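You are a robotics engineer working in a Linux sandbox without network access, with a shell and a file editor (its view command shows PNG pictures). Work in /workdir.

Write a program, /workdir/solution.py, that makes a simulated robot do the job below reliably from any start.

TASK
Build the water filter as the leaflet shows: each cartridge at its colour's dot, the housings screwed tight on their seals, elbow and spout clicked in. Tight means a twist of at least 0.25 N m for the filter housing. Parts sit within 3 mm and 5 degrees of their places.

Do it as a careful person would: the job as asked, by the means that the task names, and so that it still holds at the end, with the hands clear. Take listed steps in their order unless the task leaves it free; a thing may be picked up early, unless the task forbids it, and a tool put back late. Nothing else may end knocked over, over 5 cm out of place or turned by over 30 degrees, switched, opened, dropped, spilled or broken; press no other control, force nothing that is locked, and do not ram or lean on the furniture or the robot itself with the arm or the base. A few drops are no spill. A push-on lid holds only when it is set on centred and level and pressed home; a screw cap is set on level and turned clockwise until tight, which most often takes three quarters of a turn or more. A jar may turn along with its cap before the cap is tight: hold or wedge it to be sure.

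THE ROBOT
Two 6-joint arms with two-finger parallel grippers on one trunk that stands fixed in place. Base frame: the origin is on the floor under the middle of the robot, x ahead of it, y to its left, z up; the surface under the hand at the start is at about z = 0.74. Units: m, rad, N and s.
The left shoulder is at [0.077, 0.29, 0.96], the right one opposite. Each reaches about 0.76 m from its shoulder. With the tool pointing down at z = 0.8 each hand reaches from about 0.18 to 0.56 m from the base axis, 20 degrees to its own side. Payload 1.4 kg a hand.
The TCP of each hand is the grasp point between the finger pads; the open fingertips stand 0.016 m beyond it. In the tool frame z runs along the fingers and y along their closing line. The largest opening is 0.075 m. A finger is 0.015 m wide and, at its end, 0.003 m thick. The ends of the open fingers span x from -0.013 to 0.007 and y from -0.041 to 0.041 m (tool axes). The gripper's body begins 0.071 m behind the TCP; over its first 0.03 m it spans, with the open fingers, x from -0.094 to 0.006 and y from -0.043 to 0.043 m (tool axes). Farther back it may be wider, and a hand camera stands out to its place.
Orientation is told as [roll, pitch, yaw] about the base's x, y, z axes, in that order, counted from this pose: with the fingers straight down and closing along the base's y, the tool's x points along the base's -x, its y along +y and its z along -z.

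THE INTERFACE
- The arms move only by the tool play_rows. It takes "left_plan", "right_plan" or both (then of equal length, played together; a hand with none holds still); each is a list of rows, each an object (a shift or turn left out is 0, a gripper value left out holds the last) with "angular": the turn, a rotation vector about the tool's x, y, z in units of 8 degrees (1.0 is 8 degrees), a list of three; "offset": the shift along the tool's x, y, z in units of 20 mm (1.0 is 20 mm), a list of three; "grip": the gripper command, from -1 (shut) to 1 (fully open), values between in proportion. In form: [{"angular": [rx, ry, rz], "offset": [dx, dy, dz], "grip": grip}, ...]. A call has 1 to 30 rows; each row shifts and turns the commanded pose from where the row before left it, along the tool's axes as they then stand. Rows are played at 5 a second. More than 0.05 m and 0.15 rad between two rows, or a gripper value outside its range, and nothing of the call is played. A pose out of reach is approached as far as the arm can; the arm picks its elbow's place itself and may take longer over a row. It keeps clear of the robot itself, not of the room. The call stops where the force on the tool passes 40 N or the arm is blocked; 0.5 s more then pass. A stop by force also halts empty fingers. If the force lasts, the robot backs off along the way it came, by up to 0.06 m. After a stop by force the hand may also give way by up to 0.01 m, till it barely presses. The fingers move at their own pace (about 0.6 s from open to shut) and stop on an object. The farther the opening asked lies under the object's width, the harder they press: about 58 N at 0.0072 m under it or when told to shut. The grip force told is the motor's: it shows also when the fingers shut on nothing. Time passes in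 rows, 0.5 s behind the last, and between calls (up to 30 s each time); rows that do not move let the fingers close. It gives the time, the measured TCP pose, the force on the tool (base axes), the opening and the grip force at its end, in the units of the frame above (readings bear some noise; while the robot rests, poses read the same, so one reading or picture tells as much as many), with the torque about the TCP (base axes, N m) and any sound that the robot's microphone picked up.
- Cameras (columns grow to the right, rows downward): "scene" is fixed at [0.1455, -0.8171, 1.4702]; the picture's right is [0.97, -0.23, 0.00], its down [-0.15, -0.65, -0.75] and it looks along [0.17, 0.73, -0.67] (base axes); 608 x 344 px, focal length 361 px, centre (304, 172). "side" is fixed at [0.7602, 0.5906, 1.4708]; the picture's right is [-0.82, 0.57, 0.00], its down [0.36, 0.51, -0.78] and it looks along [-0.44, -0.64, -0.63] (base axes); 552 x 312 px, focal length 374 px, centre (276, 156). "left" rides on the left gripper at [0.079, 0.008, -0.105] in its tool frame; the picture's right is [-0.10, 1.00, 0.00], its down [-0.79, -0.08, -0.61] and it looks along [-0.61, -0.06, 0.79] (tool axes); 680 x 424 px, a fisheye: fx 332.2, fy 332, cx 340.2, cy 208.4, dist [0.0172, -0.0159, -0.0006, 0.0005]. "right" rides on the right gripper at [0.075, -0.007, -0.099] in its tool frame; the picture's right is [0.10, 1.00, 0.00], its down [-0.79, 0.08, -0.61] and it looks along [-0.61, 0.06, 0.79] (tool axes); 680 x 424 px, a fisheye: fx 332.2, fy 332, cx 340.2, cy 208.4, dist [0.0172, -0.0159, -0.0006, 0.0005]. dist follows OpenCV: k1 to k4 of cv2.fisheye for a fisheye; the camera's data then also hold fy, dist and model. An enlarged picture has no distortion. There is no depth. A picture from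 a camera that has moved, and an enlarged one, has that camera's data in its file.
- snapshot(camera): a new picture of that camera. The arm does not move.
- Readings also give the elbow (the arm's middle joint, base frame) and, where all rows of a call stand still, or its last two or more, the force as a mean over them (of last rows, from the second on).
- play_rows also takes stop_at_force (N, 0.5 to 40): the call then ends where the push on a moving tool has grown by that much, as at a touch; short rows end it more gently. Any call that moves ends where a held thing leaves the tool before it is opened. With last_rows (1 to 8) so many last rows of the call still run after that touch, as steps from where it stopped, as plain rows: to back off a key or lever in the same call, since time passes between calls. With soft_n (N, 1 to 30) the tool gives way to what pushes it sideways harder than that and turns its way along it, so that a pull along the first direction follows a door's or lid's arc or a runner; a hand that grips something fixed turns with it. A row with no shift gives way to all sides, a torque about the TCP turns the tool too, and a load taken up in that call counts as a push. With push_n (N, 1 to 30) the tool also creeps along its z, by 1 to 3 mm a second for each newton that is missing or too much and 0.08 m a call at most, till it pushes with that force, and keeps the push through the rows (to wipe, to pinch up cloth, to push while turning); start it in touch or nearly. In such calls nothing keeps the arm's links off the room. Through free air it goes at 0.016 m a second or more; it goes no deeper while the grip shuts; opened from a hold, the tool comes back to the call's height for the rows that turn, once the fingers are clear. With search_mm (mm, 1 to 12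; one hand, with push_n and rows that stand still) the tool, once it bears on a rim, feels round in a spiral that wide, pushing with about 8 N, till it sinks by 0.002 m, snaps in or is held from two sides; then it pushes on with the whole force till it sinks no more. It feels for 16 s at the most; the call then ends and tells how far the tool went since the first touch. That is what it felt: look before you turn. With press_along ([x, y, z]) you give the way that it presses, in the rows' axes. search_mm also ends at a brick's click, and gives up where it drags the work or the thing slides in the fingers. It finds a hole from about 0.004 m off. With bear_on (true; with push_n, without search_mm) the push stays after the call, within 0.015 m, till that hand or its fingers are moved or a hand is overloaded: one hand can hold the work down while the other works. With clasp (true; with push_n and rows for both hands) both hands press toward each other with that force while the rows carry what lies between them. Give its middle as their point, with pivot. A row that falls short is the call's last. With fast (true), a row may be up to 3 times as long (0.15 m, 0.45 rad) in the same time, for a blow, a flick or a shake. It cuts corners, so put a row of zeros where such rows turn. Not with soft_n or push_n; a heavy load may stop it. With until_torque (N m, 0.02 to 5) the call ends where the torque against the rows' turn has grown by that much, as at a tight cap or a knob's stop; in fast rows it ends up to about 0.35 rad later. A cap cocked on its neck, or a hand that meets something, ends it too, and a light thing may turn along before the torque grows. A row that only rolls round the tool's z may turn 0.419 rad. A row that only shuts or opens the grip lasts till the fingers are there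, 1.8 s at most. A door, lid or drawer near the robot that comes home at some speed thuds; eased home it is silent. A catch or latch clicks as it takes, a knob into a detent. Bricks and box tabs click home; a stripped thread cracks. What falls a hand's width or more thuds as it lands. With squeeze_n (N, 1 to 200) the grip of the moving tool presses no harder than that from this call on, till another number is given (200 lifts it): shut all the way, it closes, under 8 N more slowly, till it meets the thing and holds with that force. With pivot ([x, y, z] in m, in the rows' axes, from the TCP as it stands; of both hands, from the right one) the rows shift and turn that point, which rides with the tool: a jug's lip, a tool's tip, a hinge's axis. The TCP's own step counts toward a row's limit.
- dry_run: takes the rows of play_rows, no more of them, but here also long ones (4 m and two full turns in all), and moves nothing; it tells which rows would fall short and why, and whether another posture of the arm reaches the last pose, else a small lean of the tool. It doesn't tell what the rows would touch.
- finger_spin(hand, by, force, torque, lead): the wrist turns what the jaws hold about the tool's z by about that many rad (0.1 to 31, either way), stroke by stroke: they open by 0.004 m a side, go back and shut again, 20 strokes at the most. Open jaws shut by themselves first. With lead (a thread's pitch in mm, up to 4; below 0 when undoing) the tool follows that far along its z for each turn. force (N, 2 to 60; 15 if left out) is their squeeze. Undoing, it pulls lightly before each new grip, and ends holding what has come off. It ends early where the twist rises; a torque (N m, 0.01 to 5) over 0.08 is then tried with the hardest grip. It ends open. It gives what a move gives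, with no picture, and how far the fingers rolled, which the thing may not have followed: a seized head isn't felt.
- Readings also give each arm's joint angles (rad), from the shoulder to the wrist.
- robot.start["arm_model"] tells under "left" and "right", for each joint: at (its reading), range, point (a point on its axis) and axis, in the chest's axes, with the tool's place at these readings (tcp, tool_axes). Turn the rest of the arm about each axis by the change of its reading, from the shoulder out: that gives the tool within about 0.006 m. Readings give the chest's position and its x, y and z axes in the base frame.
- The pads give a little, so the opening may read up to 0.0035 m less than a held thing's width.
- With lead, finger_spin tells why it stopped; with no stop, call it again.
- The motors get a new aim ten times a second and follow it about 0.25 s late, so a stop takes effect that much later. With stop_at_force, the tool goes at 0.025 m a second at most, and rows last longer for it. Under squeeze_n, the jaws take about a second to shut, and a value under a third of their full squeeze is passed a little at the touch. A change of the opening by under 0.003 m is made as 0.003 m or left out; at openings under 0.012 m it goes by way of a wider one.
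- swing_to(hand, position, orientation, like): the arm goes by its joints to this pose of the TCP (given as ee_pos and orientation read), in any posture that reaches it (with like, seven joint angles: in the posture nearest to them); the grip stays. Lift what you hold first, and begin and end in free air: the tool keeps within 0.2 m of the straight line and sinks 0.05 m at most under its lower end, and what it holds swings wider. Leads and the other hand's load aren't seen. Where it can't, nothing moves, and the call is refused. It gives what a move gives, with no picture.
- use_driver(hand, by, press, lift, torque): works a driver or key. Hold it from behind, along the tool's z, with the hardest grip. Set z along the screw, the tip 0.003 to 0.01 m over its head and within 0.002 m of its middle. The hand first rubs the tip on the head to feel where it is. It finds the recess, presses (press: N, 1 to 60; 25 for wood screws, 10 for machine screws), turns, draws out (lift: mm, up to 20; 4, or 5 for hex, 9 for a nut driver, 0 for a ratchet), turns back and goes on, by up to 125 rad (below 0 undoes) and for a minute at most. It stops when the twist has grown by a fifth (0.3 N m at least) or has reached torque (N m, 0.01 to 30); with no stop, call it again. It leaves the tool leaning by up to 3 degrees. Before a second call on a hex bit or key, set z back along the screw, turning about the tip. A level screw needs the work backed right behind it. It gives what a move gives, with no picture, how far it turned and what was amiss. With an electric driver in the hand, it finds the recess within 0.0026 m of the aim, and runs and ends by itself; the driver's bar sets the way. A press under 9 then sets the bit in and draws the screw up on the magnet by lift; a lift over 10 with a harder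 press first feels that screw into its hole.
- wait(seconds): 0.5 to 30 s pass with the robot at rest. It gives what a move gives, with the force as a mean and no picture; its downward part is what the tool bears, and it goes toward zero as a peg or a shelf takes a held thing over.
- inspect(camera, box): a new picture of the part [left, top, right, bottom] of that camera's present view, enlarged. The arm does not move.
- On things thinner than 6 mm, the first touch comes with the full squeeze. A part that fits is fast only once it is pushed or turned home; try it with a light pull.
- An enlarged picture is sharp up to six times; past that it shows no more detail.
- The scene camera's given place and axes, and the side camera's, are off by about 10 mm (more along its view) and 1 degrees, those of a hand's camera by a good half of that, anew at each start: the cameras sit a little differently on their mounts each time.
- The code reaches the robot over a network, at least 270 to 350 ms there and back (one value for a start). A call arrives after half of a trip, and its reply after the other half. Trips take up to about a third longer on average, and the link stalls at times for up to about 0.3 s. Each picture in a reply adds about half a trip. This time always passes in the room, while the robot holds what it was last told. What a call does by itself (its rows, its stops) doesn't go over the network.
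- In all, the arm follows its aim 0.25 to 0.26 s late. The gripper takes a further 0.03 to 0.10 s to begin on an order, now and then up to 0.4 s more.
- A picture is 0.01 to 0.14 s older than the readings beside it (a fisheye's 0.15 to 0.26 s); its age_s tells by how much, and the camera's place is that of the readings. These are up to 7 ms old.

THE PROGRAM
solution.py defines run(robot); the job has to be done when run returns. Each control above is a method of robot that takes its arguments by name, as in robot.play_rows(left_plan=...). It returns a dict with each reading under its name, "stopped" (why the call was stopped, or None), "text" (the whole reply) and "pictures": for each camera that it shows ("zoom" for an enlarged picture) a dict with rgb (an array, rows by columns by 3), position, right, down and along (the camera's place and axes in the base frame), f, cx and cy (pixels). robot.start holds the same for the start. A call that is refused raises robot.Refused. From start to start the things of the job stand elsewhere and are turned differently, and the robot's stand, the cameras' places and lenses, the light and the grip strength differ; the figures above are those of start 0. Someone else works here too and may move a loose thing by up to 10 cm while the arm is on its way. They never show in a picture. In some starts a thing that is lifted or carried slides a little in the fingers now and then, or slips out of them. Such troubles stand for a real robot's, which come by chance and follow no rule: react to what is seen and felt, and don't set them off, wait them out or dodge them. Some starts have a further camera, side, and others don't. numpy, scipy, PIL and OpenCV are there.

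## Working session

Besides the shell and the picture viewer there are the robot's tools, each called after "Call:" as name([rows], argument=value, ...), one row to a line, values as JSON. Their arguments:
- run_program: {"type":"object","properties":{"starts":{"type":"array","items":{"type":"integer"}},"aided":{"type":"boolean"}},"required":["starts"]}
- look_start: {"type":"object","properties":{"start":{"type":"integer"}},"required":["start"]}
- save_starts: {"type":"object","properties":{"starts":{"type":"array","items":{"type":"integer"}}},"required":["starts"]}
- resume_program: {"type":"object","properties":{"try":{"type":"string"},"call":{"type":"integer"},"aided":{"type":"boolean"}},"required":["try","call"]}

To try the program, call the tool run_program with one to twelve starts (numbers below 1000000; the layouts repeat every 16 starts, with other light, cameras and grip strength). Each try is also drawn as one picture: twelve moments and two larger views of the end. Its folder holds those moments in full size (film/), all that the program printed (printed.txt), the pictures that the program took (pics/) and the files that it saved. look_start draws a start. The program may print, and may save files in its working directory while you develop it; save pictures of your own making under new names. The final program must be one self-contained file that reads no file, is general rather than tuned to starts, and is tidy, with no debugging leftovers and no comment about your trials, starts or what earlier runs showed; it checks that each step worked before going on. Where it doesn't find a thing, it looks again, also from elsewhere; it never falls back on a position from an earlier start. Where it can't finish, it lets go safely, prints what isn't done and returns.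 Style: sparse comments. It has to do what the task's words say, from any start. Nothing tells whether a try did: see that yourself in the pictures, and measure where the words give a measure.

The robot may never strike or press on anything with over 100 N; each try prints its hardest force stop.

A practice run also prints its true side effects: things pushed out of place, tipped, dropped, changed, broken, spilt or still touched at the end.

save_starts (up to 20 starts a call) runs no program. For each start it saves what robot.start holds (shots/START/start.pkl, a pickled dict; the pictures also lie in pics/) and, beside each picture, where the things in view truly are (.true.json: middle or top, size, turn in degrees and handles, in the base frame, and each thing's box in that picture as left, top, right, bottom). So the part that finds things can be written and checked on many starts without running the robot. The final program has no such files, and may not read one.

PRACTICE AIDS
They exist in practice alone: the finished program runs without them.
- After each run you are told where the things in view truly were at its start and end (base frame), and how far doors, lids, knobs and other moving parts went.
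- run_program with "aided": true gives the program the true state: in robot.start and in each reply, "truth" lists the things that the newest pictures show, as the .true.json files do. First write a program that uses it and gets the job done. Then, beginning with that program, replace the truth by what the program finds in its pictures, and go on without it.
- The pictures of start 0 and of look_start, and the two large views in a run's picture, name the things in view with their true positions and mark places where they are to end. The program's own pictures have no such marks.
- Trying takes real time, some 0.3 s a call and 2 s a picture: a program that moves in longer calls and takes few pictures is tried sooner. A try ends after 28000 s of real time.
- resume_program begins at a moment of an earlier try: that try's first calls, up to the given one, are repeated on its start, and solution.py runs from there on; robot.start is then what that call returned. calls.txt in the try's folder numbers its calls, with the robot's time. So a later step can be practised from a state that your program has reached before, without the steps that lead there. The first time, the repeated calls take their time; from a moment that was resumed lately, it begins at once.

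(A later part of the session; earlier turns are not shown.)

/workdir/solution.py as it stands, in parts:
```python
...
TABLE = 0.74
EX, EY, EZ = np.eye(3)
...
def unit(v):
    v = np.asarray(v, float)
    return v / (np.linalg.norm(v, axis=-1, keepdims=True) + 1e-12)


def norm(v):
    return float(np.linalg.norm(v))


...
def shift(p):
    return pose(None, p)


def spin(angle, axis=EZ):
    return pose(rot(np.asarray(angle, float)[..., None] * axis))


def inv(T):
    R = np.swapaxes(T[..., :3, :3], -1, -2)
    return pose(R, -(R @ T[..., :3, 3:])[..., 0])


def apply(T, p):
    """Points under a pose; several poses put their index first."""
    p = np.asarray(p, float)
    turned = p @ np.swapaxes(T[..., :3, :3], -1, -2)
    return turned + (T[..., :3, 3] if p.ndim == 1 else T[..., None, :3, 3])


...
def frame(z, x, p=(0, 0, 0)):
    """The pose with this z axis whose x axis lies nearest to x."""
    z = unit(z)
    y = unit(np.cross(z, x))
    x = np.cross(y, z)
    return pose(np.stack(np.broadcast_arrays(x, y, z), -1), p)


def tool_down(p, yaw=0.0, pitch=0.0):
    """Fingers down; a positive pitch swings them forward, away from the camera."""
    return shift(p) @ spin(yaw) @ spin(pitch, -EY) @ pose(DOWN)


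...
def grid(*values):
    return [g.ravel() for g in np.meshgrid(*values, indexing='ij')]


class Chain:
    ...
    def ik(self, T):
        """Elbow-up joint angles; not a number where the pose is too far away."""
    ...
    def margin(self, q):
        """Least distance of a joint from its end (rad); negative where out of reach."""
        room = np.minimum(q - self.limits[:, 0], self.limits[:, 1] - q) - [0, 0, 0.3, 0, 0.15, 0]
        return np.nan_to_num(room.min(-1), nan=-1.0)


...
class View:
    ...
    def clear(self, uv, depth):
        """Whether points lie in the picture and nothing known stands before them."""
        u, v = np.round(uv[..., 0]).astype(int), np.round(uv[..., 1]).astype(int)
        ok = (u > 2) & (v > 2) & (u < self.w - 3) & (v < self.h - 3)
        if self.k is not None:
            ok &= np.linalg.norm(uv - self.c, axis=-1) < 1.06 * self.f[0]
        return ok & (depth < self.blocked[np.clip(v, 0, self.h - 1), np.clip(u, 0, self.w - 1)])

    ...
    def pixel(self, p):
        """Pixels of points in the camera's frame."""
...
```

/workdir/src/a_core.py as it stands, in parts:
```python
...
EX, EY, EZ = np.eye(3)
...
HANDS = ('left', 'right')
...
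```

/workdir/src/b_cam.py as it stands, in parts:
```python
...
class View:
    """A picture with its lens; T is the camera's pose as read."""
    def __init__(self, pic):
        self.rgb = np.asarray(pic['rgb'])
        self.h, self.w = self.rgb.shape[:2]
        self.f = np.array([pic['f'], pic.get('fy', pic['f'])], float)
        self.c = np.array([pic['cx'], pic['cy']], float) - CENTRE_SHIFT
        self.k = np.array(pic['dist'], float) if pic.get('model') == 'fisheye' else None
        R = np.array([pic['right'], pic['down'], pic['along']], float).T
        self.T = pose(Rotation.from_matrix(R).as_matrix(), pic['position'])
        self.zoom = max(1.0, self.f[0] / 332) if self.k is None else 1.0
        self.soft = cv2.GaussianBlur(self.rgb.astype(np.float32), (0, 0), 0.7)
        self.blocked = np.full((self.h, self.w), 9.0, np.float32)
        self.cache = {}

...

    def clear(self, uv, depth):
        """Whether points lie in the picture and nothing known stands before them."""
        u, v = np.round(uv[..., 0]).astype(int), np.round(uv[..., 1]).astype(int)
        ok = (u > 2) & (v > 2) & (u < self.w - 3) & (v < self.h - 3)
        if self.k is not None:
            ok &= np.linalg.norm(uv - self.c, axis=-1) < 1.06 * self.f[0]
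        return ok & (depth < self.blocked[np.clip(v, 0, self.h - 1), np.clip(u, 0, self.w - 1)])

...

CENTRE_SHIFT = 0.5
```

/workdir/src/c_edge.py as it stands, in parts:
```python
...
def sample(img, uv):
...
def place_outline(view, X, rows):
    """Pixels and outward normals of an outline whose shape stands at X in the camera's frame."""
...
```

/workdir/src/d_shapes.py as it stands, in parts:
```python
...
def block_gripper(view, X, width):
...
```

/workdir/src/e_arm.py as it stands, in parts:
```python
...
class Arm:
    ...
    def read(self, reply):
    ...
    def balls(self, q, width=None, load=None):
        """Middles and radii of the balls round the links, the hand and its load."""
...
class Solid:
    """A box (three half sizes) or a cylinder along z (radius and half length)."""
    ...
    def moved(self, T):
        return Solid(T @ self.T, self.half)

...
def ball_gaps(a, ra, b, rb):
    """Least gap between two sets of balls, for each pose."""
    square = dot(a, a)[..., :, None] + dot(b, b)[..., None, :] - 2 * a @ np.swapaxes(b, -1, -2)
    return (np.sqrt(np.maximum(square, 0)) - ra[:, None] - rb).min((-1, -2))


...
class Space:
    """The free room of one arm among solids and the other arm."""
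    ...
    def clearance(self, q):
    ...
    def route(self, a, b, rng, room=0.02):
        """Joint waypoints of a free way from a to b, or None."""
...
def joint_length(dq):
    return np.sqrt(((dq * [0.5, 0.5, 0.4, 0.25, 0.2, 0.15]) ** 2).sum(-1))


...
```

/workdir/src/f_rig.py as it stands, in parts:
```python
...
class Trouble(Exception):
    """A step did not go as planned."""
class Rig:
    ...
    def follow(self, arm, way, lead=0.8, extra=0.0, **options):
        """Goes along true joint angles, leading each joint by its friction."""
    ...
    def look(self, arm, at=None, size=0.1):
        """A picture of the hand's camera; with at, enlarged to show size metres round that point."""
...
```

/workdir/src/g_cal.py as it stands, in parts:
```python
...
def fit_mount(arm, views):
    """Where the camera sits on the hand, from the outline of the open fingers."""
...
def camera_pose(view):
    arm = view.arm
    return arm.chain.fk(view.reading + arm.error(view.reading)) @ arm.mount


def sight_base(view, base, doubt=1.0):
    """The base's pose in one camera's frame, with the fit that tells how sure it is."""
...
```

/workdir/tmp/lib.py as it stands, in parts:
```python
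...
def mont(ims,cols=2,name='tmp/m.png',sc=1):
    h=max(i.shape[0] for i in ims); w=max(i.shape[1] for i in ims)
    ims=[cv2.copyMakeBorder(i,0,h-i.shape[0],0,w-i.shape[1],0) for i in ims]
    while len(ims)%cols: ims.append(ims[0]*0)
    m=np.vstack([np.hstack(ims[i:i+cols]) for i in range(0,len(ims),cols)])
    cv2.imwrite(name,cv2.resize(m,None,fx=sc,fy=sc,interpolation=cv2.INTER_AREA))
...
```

```bash
cd /workdir; cat > src/h_job.py <<'E'


# ---------------------------------------------------------------- looking and getting about

WORK_AREA = np.stack(grid(np.arange(0.18, 0.72, 0.04), np.arange(-0.62, 0.63, 0.04), [TABLE + 0.02]), 1)
UNSEEN = [box([0.15, -1, 0.7], [0.9, 1, 0.865]),
          Solid(shift([0.57, 0, TABLE]) @ spin(0.63, EY) @ shift([0.2, 0, 0.17]), [0.2, 0.6, 0.17])]


class Cell(Rig):
    """The robot among the things that it knows of."""

    def __init__(self, robot):
        super().__init__(robot)
        self.things, self.unseen = [], UNSEEN

    def solids(self, skip=()):
        known = [t for t in self.things if t.T is not None and t not in skip and all(a.held is not t for a in self.arms)]
        return self.unseen + [s.moved(t.T) for t in known for s in t.solids]

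    def parked(self, arm):
        return arm.chain.ik(tool_down([0.27, 0.43 * arm.side, 1.06], 0.4 * arm.side, 0.3))

    def space(self, arm, skip=(), alone=False, **shape):
        """alone: as it is once the other arm is parked."""
        other = self.other(arm)
        return Space(arm, self.solids(skip), other.balls(self.parked(other) if alone else other.q), **shape)

    def go(self, arm, q, skip=(), make_way=True):
        """Takes the arm through free air to these joint angles."""
        space, other = self.space(arm, skip), self.other(arm)
        in_way = ball_gaps(*arm.balls(q), *space.other) < 0.02
        way = None if in_way and make_way else space.route(arm.q, q, self.rng)
        if way is None and make_way and joint_length(other.q - self.parked(other)) > 0.03:
            self.park(other)
            return self.go(arm, q, skip, False)
        if way is None:
            way = space.route(arm.q, q, self.rng, room=0.008)
        if way is None:
            raise Trouble(f'no free way for the {arm.name} arm')
        legs = [np.linspace(a, b, int(joint_length(b - a) / 0.1) + 2)[1:] for a, b in zip(way[:-1], way[1:])]
        self.follow(arm, np.vstack([np.vstack([leg, leg[-1]]) for leg in legs])[:-1])

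    def park(self, arm):
        if joint_length(arm.q - self.parked(arm)) > 0.03:
            self.go(arm, self.parked(arm), make_way=False)

    def viewpoints(self, space, targets, near, far, low=0.15, count=250):
        """Joint angles of free poses whose camera looks at one of the targets, and the cameras' poses."""
        arm, rng, n = space.arm, self.rng, 30 * count
        targets = np.atleast_2d(targets)
        up, azimuth = rng.uniform(low, 1, n), rng.uniform(-np.pi, np.pi, n)
        back = np.stack([np.sqrt(1 - up ** 2) * np.cos(azimuth), np.sqrt(1 - up ** 2) * np.sin(azimuth), up], 1)
        eye = targets[rng.integers(len(targets), size=n)] + back * rng.uniform(near, far, (n, 1))
        cameras = frame(-back, rng.normal(size=(n, 3)), eye) @ spin(-0.22, EX)
        q = arm.chain.ik(cameras @ inv(arm.mount))
        keep = np.flatnonzero((arm.chain.margin(q) > 0.06) & (np.abs(q[:, 0]) < 1.4))[:2 * count]
        keep = keep[space.clearance(q[keep]) > 0.025][:count]
        return q[keep], cameras[keep]

    def scan(self, cells, count, near=0.28, far=0.4):
        """Pictures that show these places, each from several sides."""
        options, shown = [], []
        for arm in self.arms:
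            if arm.held:
                continue
            q, cameras = self.viewpoints(self.space(arm, alone=True), cells, near, far, low=0.6)
            block_gripper(arm.lens, inv(arm.mount), OPEN)
            p = apply(inv(cameras), cells)
            depth = np.linalg.norm(p, axis=-1)
            ray = unit(cameras[:, None, :3, 3] - cells)
            worth = arm.lens.clear(arm.lens.pixel(p), depth) * np.minimum(1, near / depth) ** 2 * ray[..., 2]
            sides = np.maximum(0, 0.35 + ray[..., :2] @ np.array([[1, -1, 0, 0], [0, 0, 1, -1]]))
            options += [(arm, each) for each in q]
            shown.append(worth[..., None] * sides)
        shown, total, chosen = np.concatenate(shown), 0, []
        for _ in range(min(count, len(options))):
            both = total + shown
            best = (np.sqrt(both).sum((1, 2)) + 2 * np.sqrt(both.sum(2)).sum(1)).argmax()
            total, shown[best] = both[best], 0
            chosen.append(options[best])
        return self.visit(chosen)

    def visit(self, stops, at=None, size=0.1):
        """A picture from each of these (arm, joint angles) that can be got to."""
        views = []
        for arm in self.arms:
            own = [q for a, q in stops if a is arm]
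            while own:
                q = own.pop(int(np.argmin([joint_length(q - arm.q) for q in own])))
                try:
                    self.go(arm, q)
                except Trouble:
                    continue
                views.append(self.look(arm, at, size))
        return views
E
cat > src/dev1.py <<'E'
import pickle, time
np.set_printoptions(precision=4, suppress=True, linewidth=200)
def packview(v):
    d={k:x for k,x in v.__dict__.items() if k not in ('soft','blocked','cache','arm')}
    d['arm']=v.arm.name; d['rgb']=cv2.imencode('.png',v.rgb)[1]
    return d
E
cat > exp1.py <<'E'
def run(robot):
    c=Cell(robot); t=time.process_time(); log=[]
    call=c.call
    def spy(name,**k):
        r=call(name,**k)
        if name in('snapshot','inspect'): log.append(r.get('truth'))
        if name=='play_rows':
            for a in c.arms:
                if a.name+'_plan' in k: last[a.name]=r
        return r
    last={}
    c.call=spy
    V=c.scan(WORK_AREA,14)
    print('cpu',round(time.process_time()-t,1),len(V),'err',[(np.abs(a.aim-a.reading).max()*1000).round() for a in c.arms])
    pickle.dump(dict(views=[packview(v) for v in V],truth=log,start={k:v for k,v in robot.start.items() if k!='truth'}),open('survey.pkl','wb'))
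E
cat > mk.sh <<'E'
cd /workdir; cat src/[a-z]_*.py "$@" > solution.py
E
sh mk.sh src/dev1.py exp1.py
```

```text
(no output)
```

Call:
run_program(starts=[7], aided=true)

```text
start 7: the program ran to its end; ended at 66 s after 30 calls; force stops 0; side effects: none; picture: runs/008_start7/film.png
truly, at the start (base frame, m): water filter base middle [0.427, -0.038, 0.77], turned -88.0 degrees; red seal middle [0.316, 0.05, 0.751], turned -90.0 degrees; white filter cartridge middle [0.295, -0.341, 0.789], turned -26.0 degrees; red seal middle [0.317, -0.04, 0.751], turned -90.0 degrees; black filter cartridge middle [0.278, -0.258, 0.789], turned -157.0 degrees; red seal middle [0.318, -0.13, 0.751], turned -90.0 degrees; green filter cartridge middle [0.289, -0.489, 0.789], turned 156.0 degrees; filter housing middle [0.285, 0.245, 0.769], turned 138.0 degrees; filter housing middle [0.345, 0.356, 0.769], turned 2.0 degrees; filter housing middle [0.48, 0.213, 0.769], turned -139.0 degrees; swan-neck spout middle [0.468, -0.314, 0.747], turned -84.0 degrees; blue inlet elbow middle [0.555, -0.424, 0.748], turned -56.0 degrees; wooden rest middle [0.317, -0.04, 0.744], turned -90.0 degrees
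truly, at the end (base frame, m): water filter base middle [0.427, -0.038, 0.77], turned -88.0 degrees; red seal middle [0.316, 0.05, 0.751], turned -90.0 degrees; white filter cartridge middle [0.295, -0.341, 0.789], turned -26.0 degrees; red seal middle [0.317, -0.04, 0.751], turned -90.0 degrees; black filter cartridge middle [0.278, -0.258, 0.789], turned -157.0 degrees; red seal middle [0.318, -0.13, 0.751], turned -90.0 degrees; green filter cartridge middle [0.289, -0.489, 0.789], turned 156.0 degrees; filter housing middle [0.285, 0.245, 0.769], turned 138.0 degrees; filter housing middle [0.345, 0.356, 0.769], turned 2.0 degrees; filter housing middle [0.48, 0.213, 0.769], turned -139.0 degrees; swan-neck spout middle [0.468, -0.314, 0.747], turned -84.0 degrees; blue inlet elbow middle [0.555, -0.424, 0.748], turned -56.0 degrees; wooden rest middle [0.317, -0.04, 0.744], turned -90.0 degrees
cpu 0.6 14 err [np.float64(11.0), np.float64(17.0)]
```

```bash
cd /workdir; cat >> tmp/lib.py <<'E'
def unpack(d,arms):
    v=View.__new__(View); v.__dict__.update(d); v.rgb=cv2.imdecode(d['rgb'],1); v.arm=arms[HANDS.index(d['arm'])]
    v.soft=cv2.GaussianBlur(v.rgb.astype(np.float32),(0,0),.7); v.blocked=np.full((v.h,v.w),9.,np.float32); v.cache={}
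    block_gripper(v,inv(v.arm.mount),v.width); return v
def survey(run):
    D=pickle.load(open(run+'/survey.pkl','rb')); arms=[Arm(h,D['start']) for h in HANDS]
    th={}
    for ts in D['truth']:
        for t in ts or []: th[t['name'],tuple(t['centre'])]=t
    return arms,[unpack(d,arms) for d in D['views']],list(th.values()),D
E
python - <<'E'
exec(open('/workdir/tmp/lib.py').read())
import os; os.chdir('/workdir')
arms,V,th,D=survey('runs/008_start7')
mont([v.rgb[:,:,::-1] for v in V],4,sc=.68)
E
```

```text
(no output)
```

View /workdir/tmp/m.png

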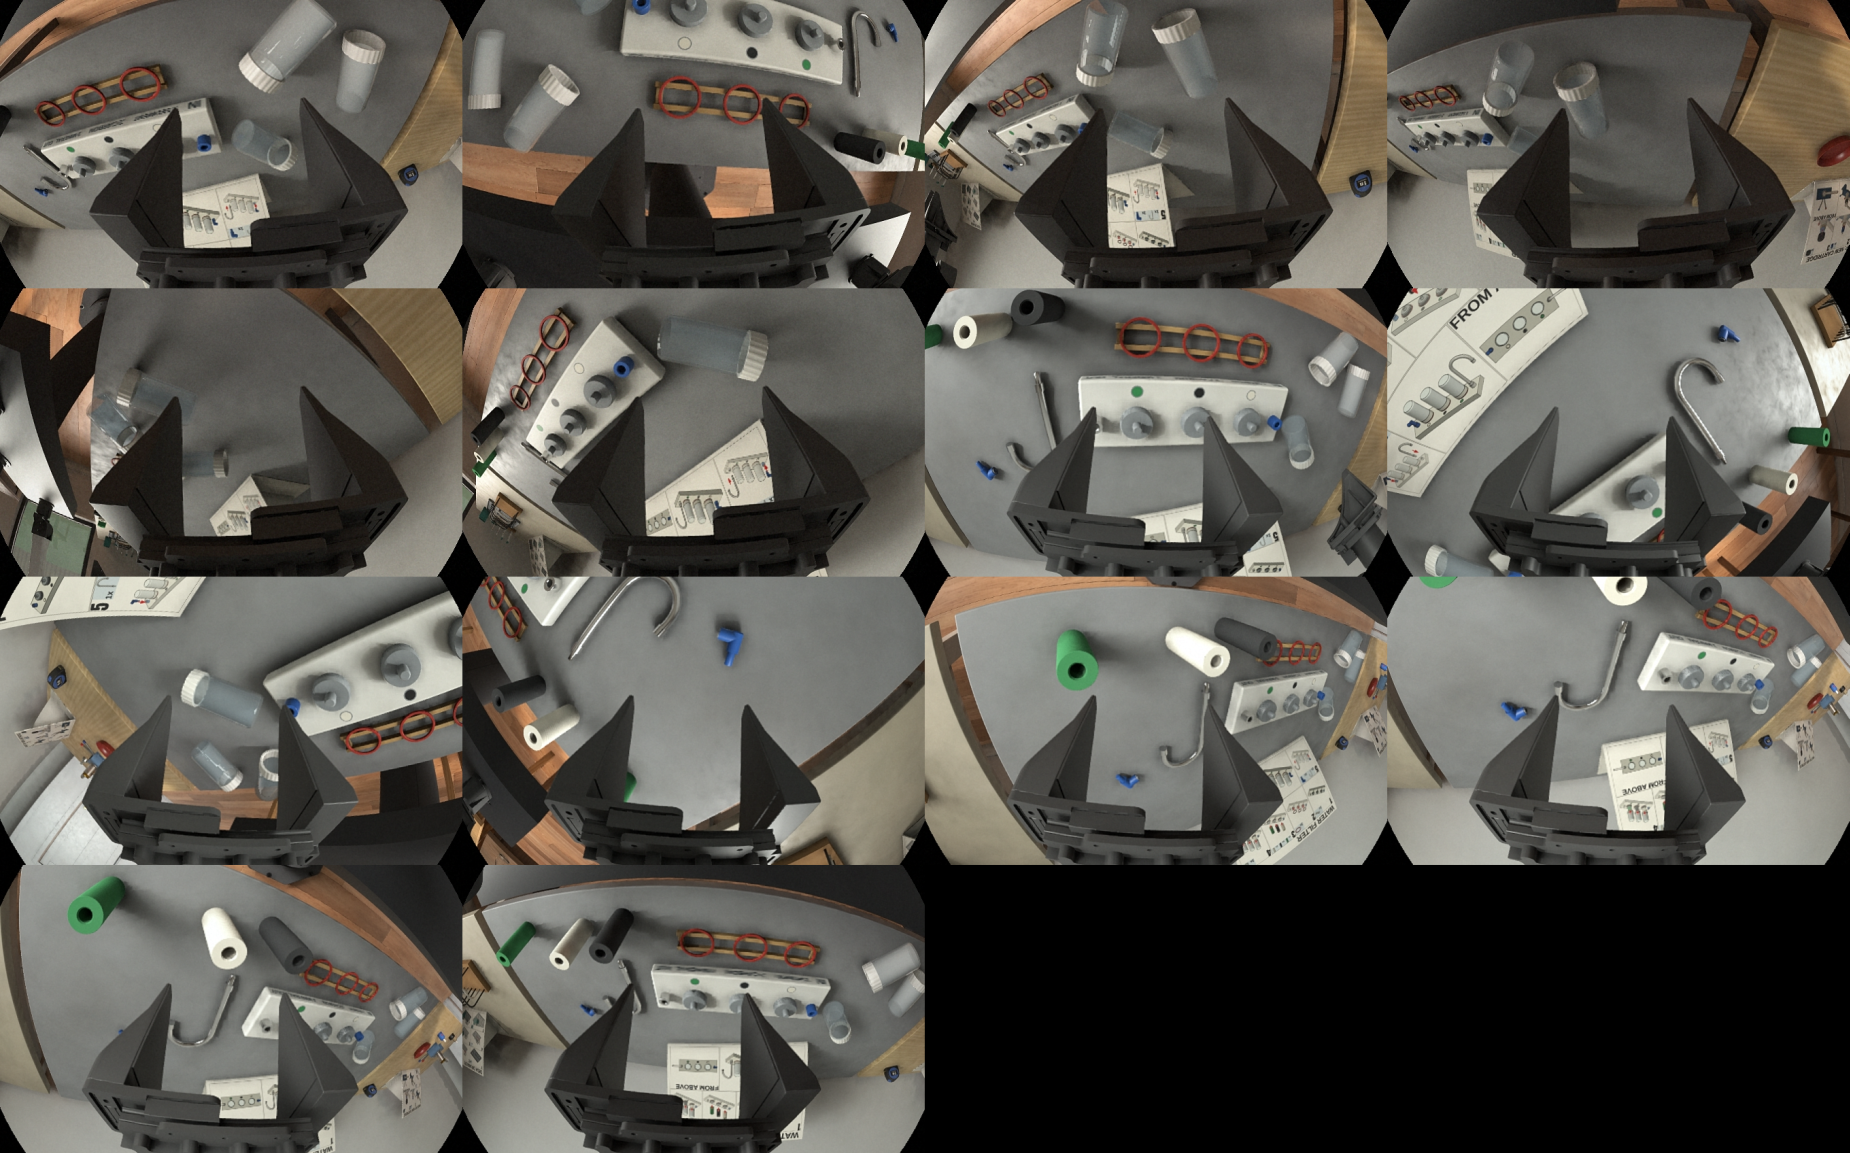

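```bash
cd /workdir; cat > src/g_map.py <<'E'


# ---------------------------------------------------------------- finding things on the table

class Chart:
    """Level maps of the work area, put together from several pictures."""
    STEP = 0.003
    X, Y = np.arange(0.09, 0.84, STEP), np.arange(-0.72, 0.72, STEP)

    def __init__(self, views):
        self.views, self.layers = views, {}
        for view in views:
            uv, weight = self.cells(view, TABLE)
            light = np.log(sample(view.soft, uv) + 8)[weight > 0.1]
            view.table = np.median(light, 0) if len(light) > 200 else np.log(np.median(view.soft, (0, 1)) + 8)

    def cells(self, view, z, every=6):
        x, y = self.X[::every], self.Y[::every]
        world = np.stack(np.broadcast_arrays(x[:, None], y, z), -1)
        p = apply(inv(view.T), world)
        depth = np.linalg.norm(p, axis=-1)
        uv = view.pixel(p)
        steep = (view.T[2, 3] - z) / depth
        return uv, view.clear(uv, depth) * np.minimum(1, 0.35 / depth) ** 2 * np.clip(2 * steep - 0.6, 0, 1)

    def layer(self, z):
        """For each picture: colour against the table's, fine detail, and how well it shows each cell."""
        if z not in self.layers:
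            self.layers = {z: []}
            for view in self.views:
                uv, weight = self.cells(view, z, 1)
                colour = np.log(sample(view.soft, uv) + 8) - view.table
                self.layers[z].append((colour, sample(view.detail(), uv), weight.astype(np.float32)))
        return self.layers[z]

    def fuse(self, z, feature):
        """The mean of feature(colour, detail) over the pictures."""
        layer = self.layer(z)
        return sum(feature(c, d) * w for c, d, w in layer) / (sum(w for _, _, w in layer) + 0.15)

    def stencil(self, inside, reach, margin, T):
        """Weights that reward what lies inside a shape and count against its surroundings."""
        n = int((reach + margin) / self.STEP) + 2
        s = np.arange(-n, n + 1) * self.STEP
        p = np.stack(np.broadcast_arrays(s[:, None], s, 0.0), -1)
        d = inside(p @ T[:3, :3])
        core, ring = (d < 0.001).astype(np.float32), ((d > 0.004) & (d < margin)).astype(np.float32)
        return core / core.sum(), ring / ring.sum()

    def peaks(self, scores, count, apart):
        """The best (score, x, y, index) of a stack of maps."""
        best, index, out = np.max(scores, 0), np.argmax(scores, 0), []
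        for _ in range(count):
            i, j = np.unravel_index(best.argmax(), best.shape)
            out.append((float(best[i, j]), self.X[i], self.Y[j], int(index[i, j])))
            best[np.hypot(self.X[:, None] - self.X[i], self.Y - self.Y[j]) < apart] = -9
        return out


def ramp(x, low, high):
    return np.clip((x - low) / (high - low), 0, 1)


def spread_over(image, kernel):
    return cv2.filter2D(image.astype(np.float32), -1, kernel, borderType=cv2.BORDER_CONSTANT)


def base_guesses(chart):
    light = chart.fuse(TABLE + PLATE[2], lambda c, d: ramp(c.min(-1), 0.1, 0.5))
    plate, yaws, scores = box(-PLATE, PLATE), np.radians(np.arange(0, 180, 4)), []
    for yaw in yaws:
        core, ring = chart.stencil(plate.distance, 0.19, 0.035, spin(yaw))
        scores.append(spread_over(light, core - ring))
    return [shift([x, y, TABLE]) @ spin(yaws[k] + flip) for _, x, y, k in chart.peaks(scores, 4, 0.06)
            for flip in (0, np.pi)]


def shown_points(view, T, outline):
    X = inv(view.T) @ T
    return place_outline(view, X, outline(inv(X)[:3, 3]))[2].sum() * min(1, 0.3 / norm(X[:3, 3]))


def find_base(views):
    """The base's pose as one of the pictures has it, or None."""
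    best = 0.5, None
    for guess in base_guesses(Chart(views)):
        for view in sorted(views, key=lambda v: -shown_points(v, guess, base_outline))[:3]:
            for yaw in (0, -0.08, 0.08):
                X, fit = sight_base(view, guess @ spin(yaw))
                if fit.count > 100 and fit.share > best[0]:
                    T = view.T @ X
                    best = fit.share, shift([*T[:2, 3], TABLE]) @ spin(np.arctan2(T[1, 0], T[0, 0]))
        if best[0] > 0.8:
            break
    return best[1]
E
python - <<'E'
s=open('/workdir/src/b_cam.py').read()
s=s.replace('''    def clear(self''','''    def detail(self):
        """How busy the picture is round each pixel."""
        if 'detail' not in self.cache:
            light = np.log(self.soft.mean(2) + 25)
            fine = np.abs(light - cv2.GaussianBlur(light, (0, 0), 2.5))
            self.cache['detail'] = cv2.GaussianBlur(fine, (0, 0), 1.5)
        return self.cache['detail']

    def clear(self''').replace(' - CENTRE_SHIFT',' - 0.5').replace('\nCENTRE_SHIFT = 0.5\n','')
open('/workdir/src/b_cam.py','w').write(s)
E
cat >> src/h_job.py <<'E'

    def calibrate(self, views):
        """Finds the base, and learns from its pictures where the hands and their cameras truly are."""
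        for arm in self.arms:
            own = [v for v in views if v.arm is arm]
            fit_mount(arm, own[:6])
        base, sightings = None, {}
        for attempt in range(4):
            for view in views:
                view.T = camera_pose(view)
            if base is None:
                base = find_base(views)
            if base is None:
                views += self.scan(WORK_AREA[np.abs(WORK_AREA[:, 1]) < 0.3], 4)
                continue
            base = self.learn(views, sightings, base)
            wanted = [(arm, q) for arm in self.arms for q in self.new_postures(arm, base, sightings)]
            if not wanted:
                break
            views += self.visit(wanted)
            base = self.learn(views, sightings, base)
        if base is None:
            raise Trouble('the base was not found')
        for view in views:
            view.T = camera_pose(view)
        return base

    def learn(self, views, sightings, base):
        for doubt in (1.0, 0.5):
            for view in views:
                view.T = camera_pose(view)
                if view not in sightings and shown_points(view, base, base_outline) > 70:
                    X, fit = sight_base(view, base, doubt)
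                    if fit.share > 0.65 and fit.count > 70:
                        sightings[view] = view, X, fit.info
            base = calibrate(self.arms, list(sightings.values()), base)
        return base

    def new_postures(self, arm, base, sightings):
        """Looks at the base from postures unlike those that it was seen from."""
        known = [view.reading for view in sightings if view.arm is arm]
        if len(known) >= 8:
            return []
        q, _ = self.viewpoints(self.space(arm, alone=True), apply(base, SEATS + EZ * 0.03), 0.2, 0.32, low=0.5)
        chosen = []
        for _ in range(min(9 - len(known), len(q))):
            apart = np.linalg.norm((q[:, None] - np.array(known + chosen + [arm.q])) * [1, 1, 1, 1, 1, 0.5], axis=-1)
            chosen.append(q[apart.min(1).argmax()])
        return chosen
E
cat > tmp/b1.py <<'E'
exec(open('tmp/lib.py').read())
arms,V,th,D=survey(sys.argv[1]); t=time.time()
for a in arms: print(fit_mount(a,[v for v in V if v.arm is a][:6]))
for v in V: v.T=camera_pose(v)
B=find_base(V); print(B[:3,3],np.degrees(np.arctan2(B[1,0],B[0,0])),time.time()-t)
c=Cell.__new__(Cell); c.arms=arms; S={}
B=c.learn(V,S,B); print(B[:3,3],np.degrees(np.arctan2(B[1,0],B[0,0])),time.time()-t,len(S),[np.degrees(a.offset) for a in arms])
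for v in V: v.T=camera_pose(v)
ch=Chart(V); ims=[]
for z in (.748,.769,.836):
    m=np.stack([ch.fuse(z,lambda c,d:c[...,k]) for k in (2,1,0)],-1); ims.append(np.clip(110*np.exp(m),0,255).astype(np.uint8)[::-1,::-1])
ims.append(np.clip(ch.fuse(.748,lambda c,d:ramp(d,.0,.04))*255,0,255).astype(np.uint8)[::-1,::-1,None].repeat(3,2))
mont(ims,2,sc=1.9); print(time.time()-t)
E
python tmp/b1.py runs/008_start7
```

```text
0.9543847835868465
0.9710532795887414
[ 0.4211 -0.0364  0.74  ] -89.48837212804557 2.4183244705200195
[ 0.4246 -0.0368  0.74  ] -88.01914039729864 3.332472324371338 11 [array([-0.7133,  0.2698,  0.0795,  0.3542, -0.7926,  0.7945]), array([ 0.3022,  0.0432, -0.1397, -0.3469,  1.0621,  0.5858])]
4.063107252120972
```

View /workdir/tmp/m.png

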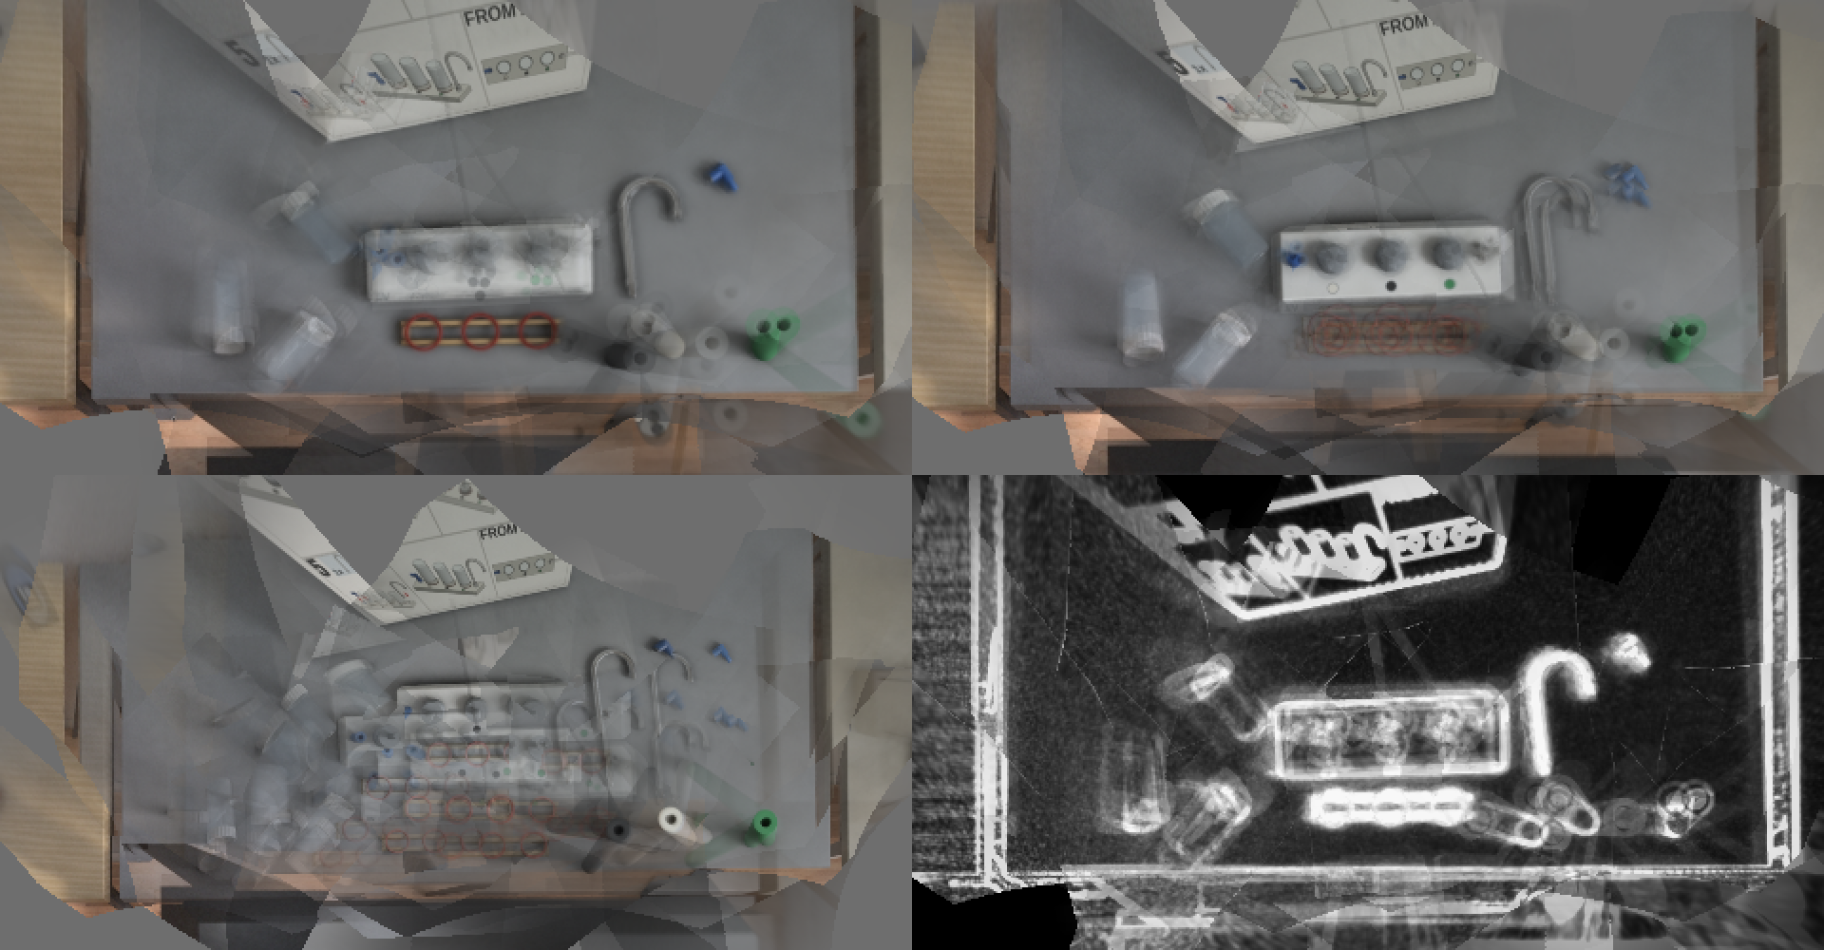

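```bash
cd /workdir; cat > exp1.py <<'E'
def run(robot):
    c=Cell(robot); t=time.process_time(); log=[]
    call=c.call
    def spy(name,**k):
        r=call(name,**k)
        if name in('snapshot','inspect'): log.append(r.get('truth'))
        return r
    c.call=spy
    V=c.scan(WORK_AREA,16)
    B=c.calibrate(V)
    print('cpu',round(time.process_time()-t,1),len(V),B[:2,3],round(np.degrees(np.arctan2(B[1,0],B[0,0])),1))
    cal=[(a.offset,a.flex,a.mount) for a in c.arms]
    pickle.dump(dict(views=[packview(v) for v in V],truth=log,cal=cal,B=B,start={k:v for k,v in robot.start.items() if k!='truth'}),open('survey.pkl','wb'))
    if abs(B[1,3]+.037)<.004 or abs(B[1,3]-.054)<.003:
        th={t['name']:t for ts in log for t in ts or []}; Z=[]
        for name,size in (('blue inlet elbow',.04),('swan-neck spout',.11),('filter housing',.08),('green filter cartridge',.07),('red seal',.04)):
            p=np.array(th[name]['centre']); arm=c.left if p[1]>0 else c.right
            q,C=c.viewpoints(c.space(arm,alone=True),p,.2,.3,low=.4)
            d=unit(C[:,:3,3]-p); ch=[int(d[:,2].argmax())]
            for _ in range(4): ch.append(int((d@d[ch].T).max(1).argmin()))
            for v in c.visit([(arm,q[k]) for k in ch],p,size): v.tag=name; Z.append(v)
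        pickle.dump(dict(views=[packview(v) for v in Z],truth=log[-len(Z):]),open('zoom.pkl','wb'))
E
sh mk.sh src/dev1.py exp1.py
```

```text
(no output)
```

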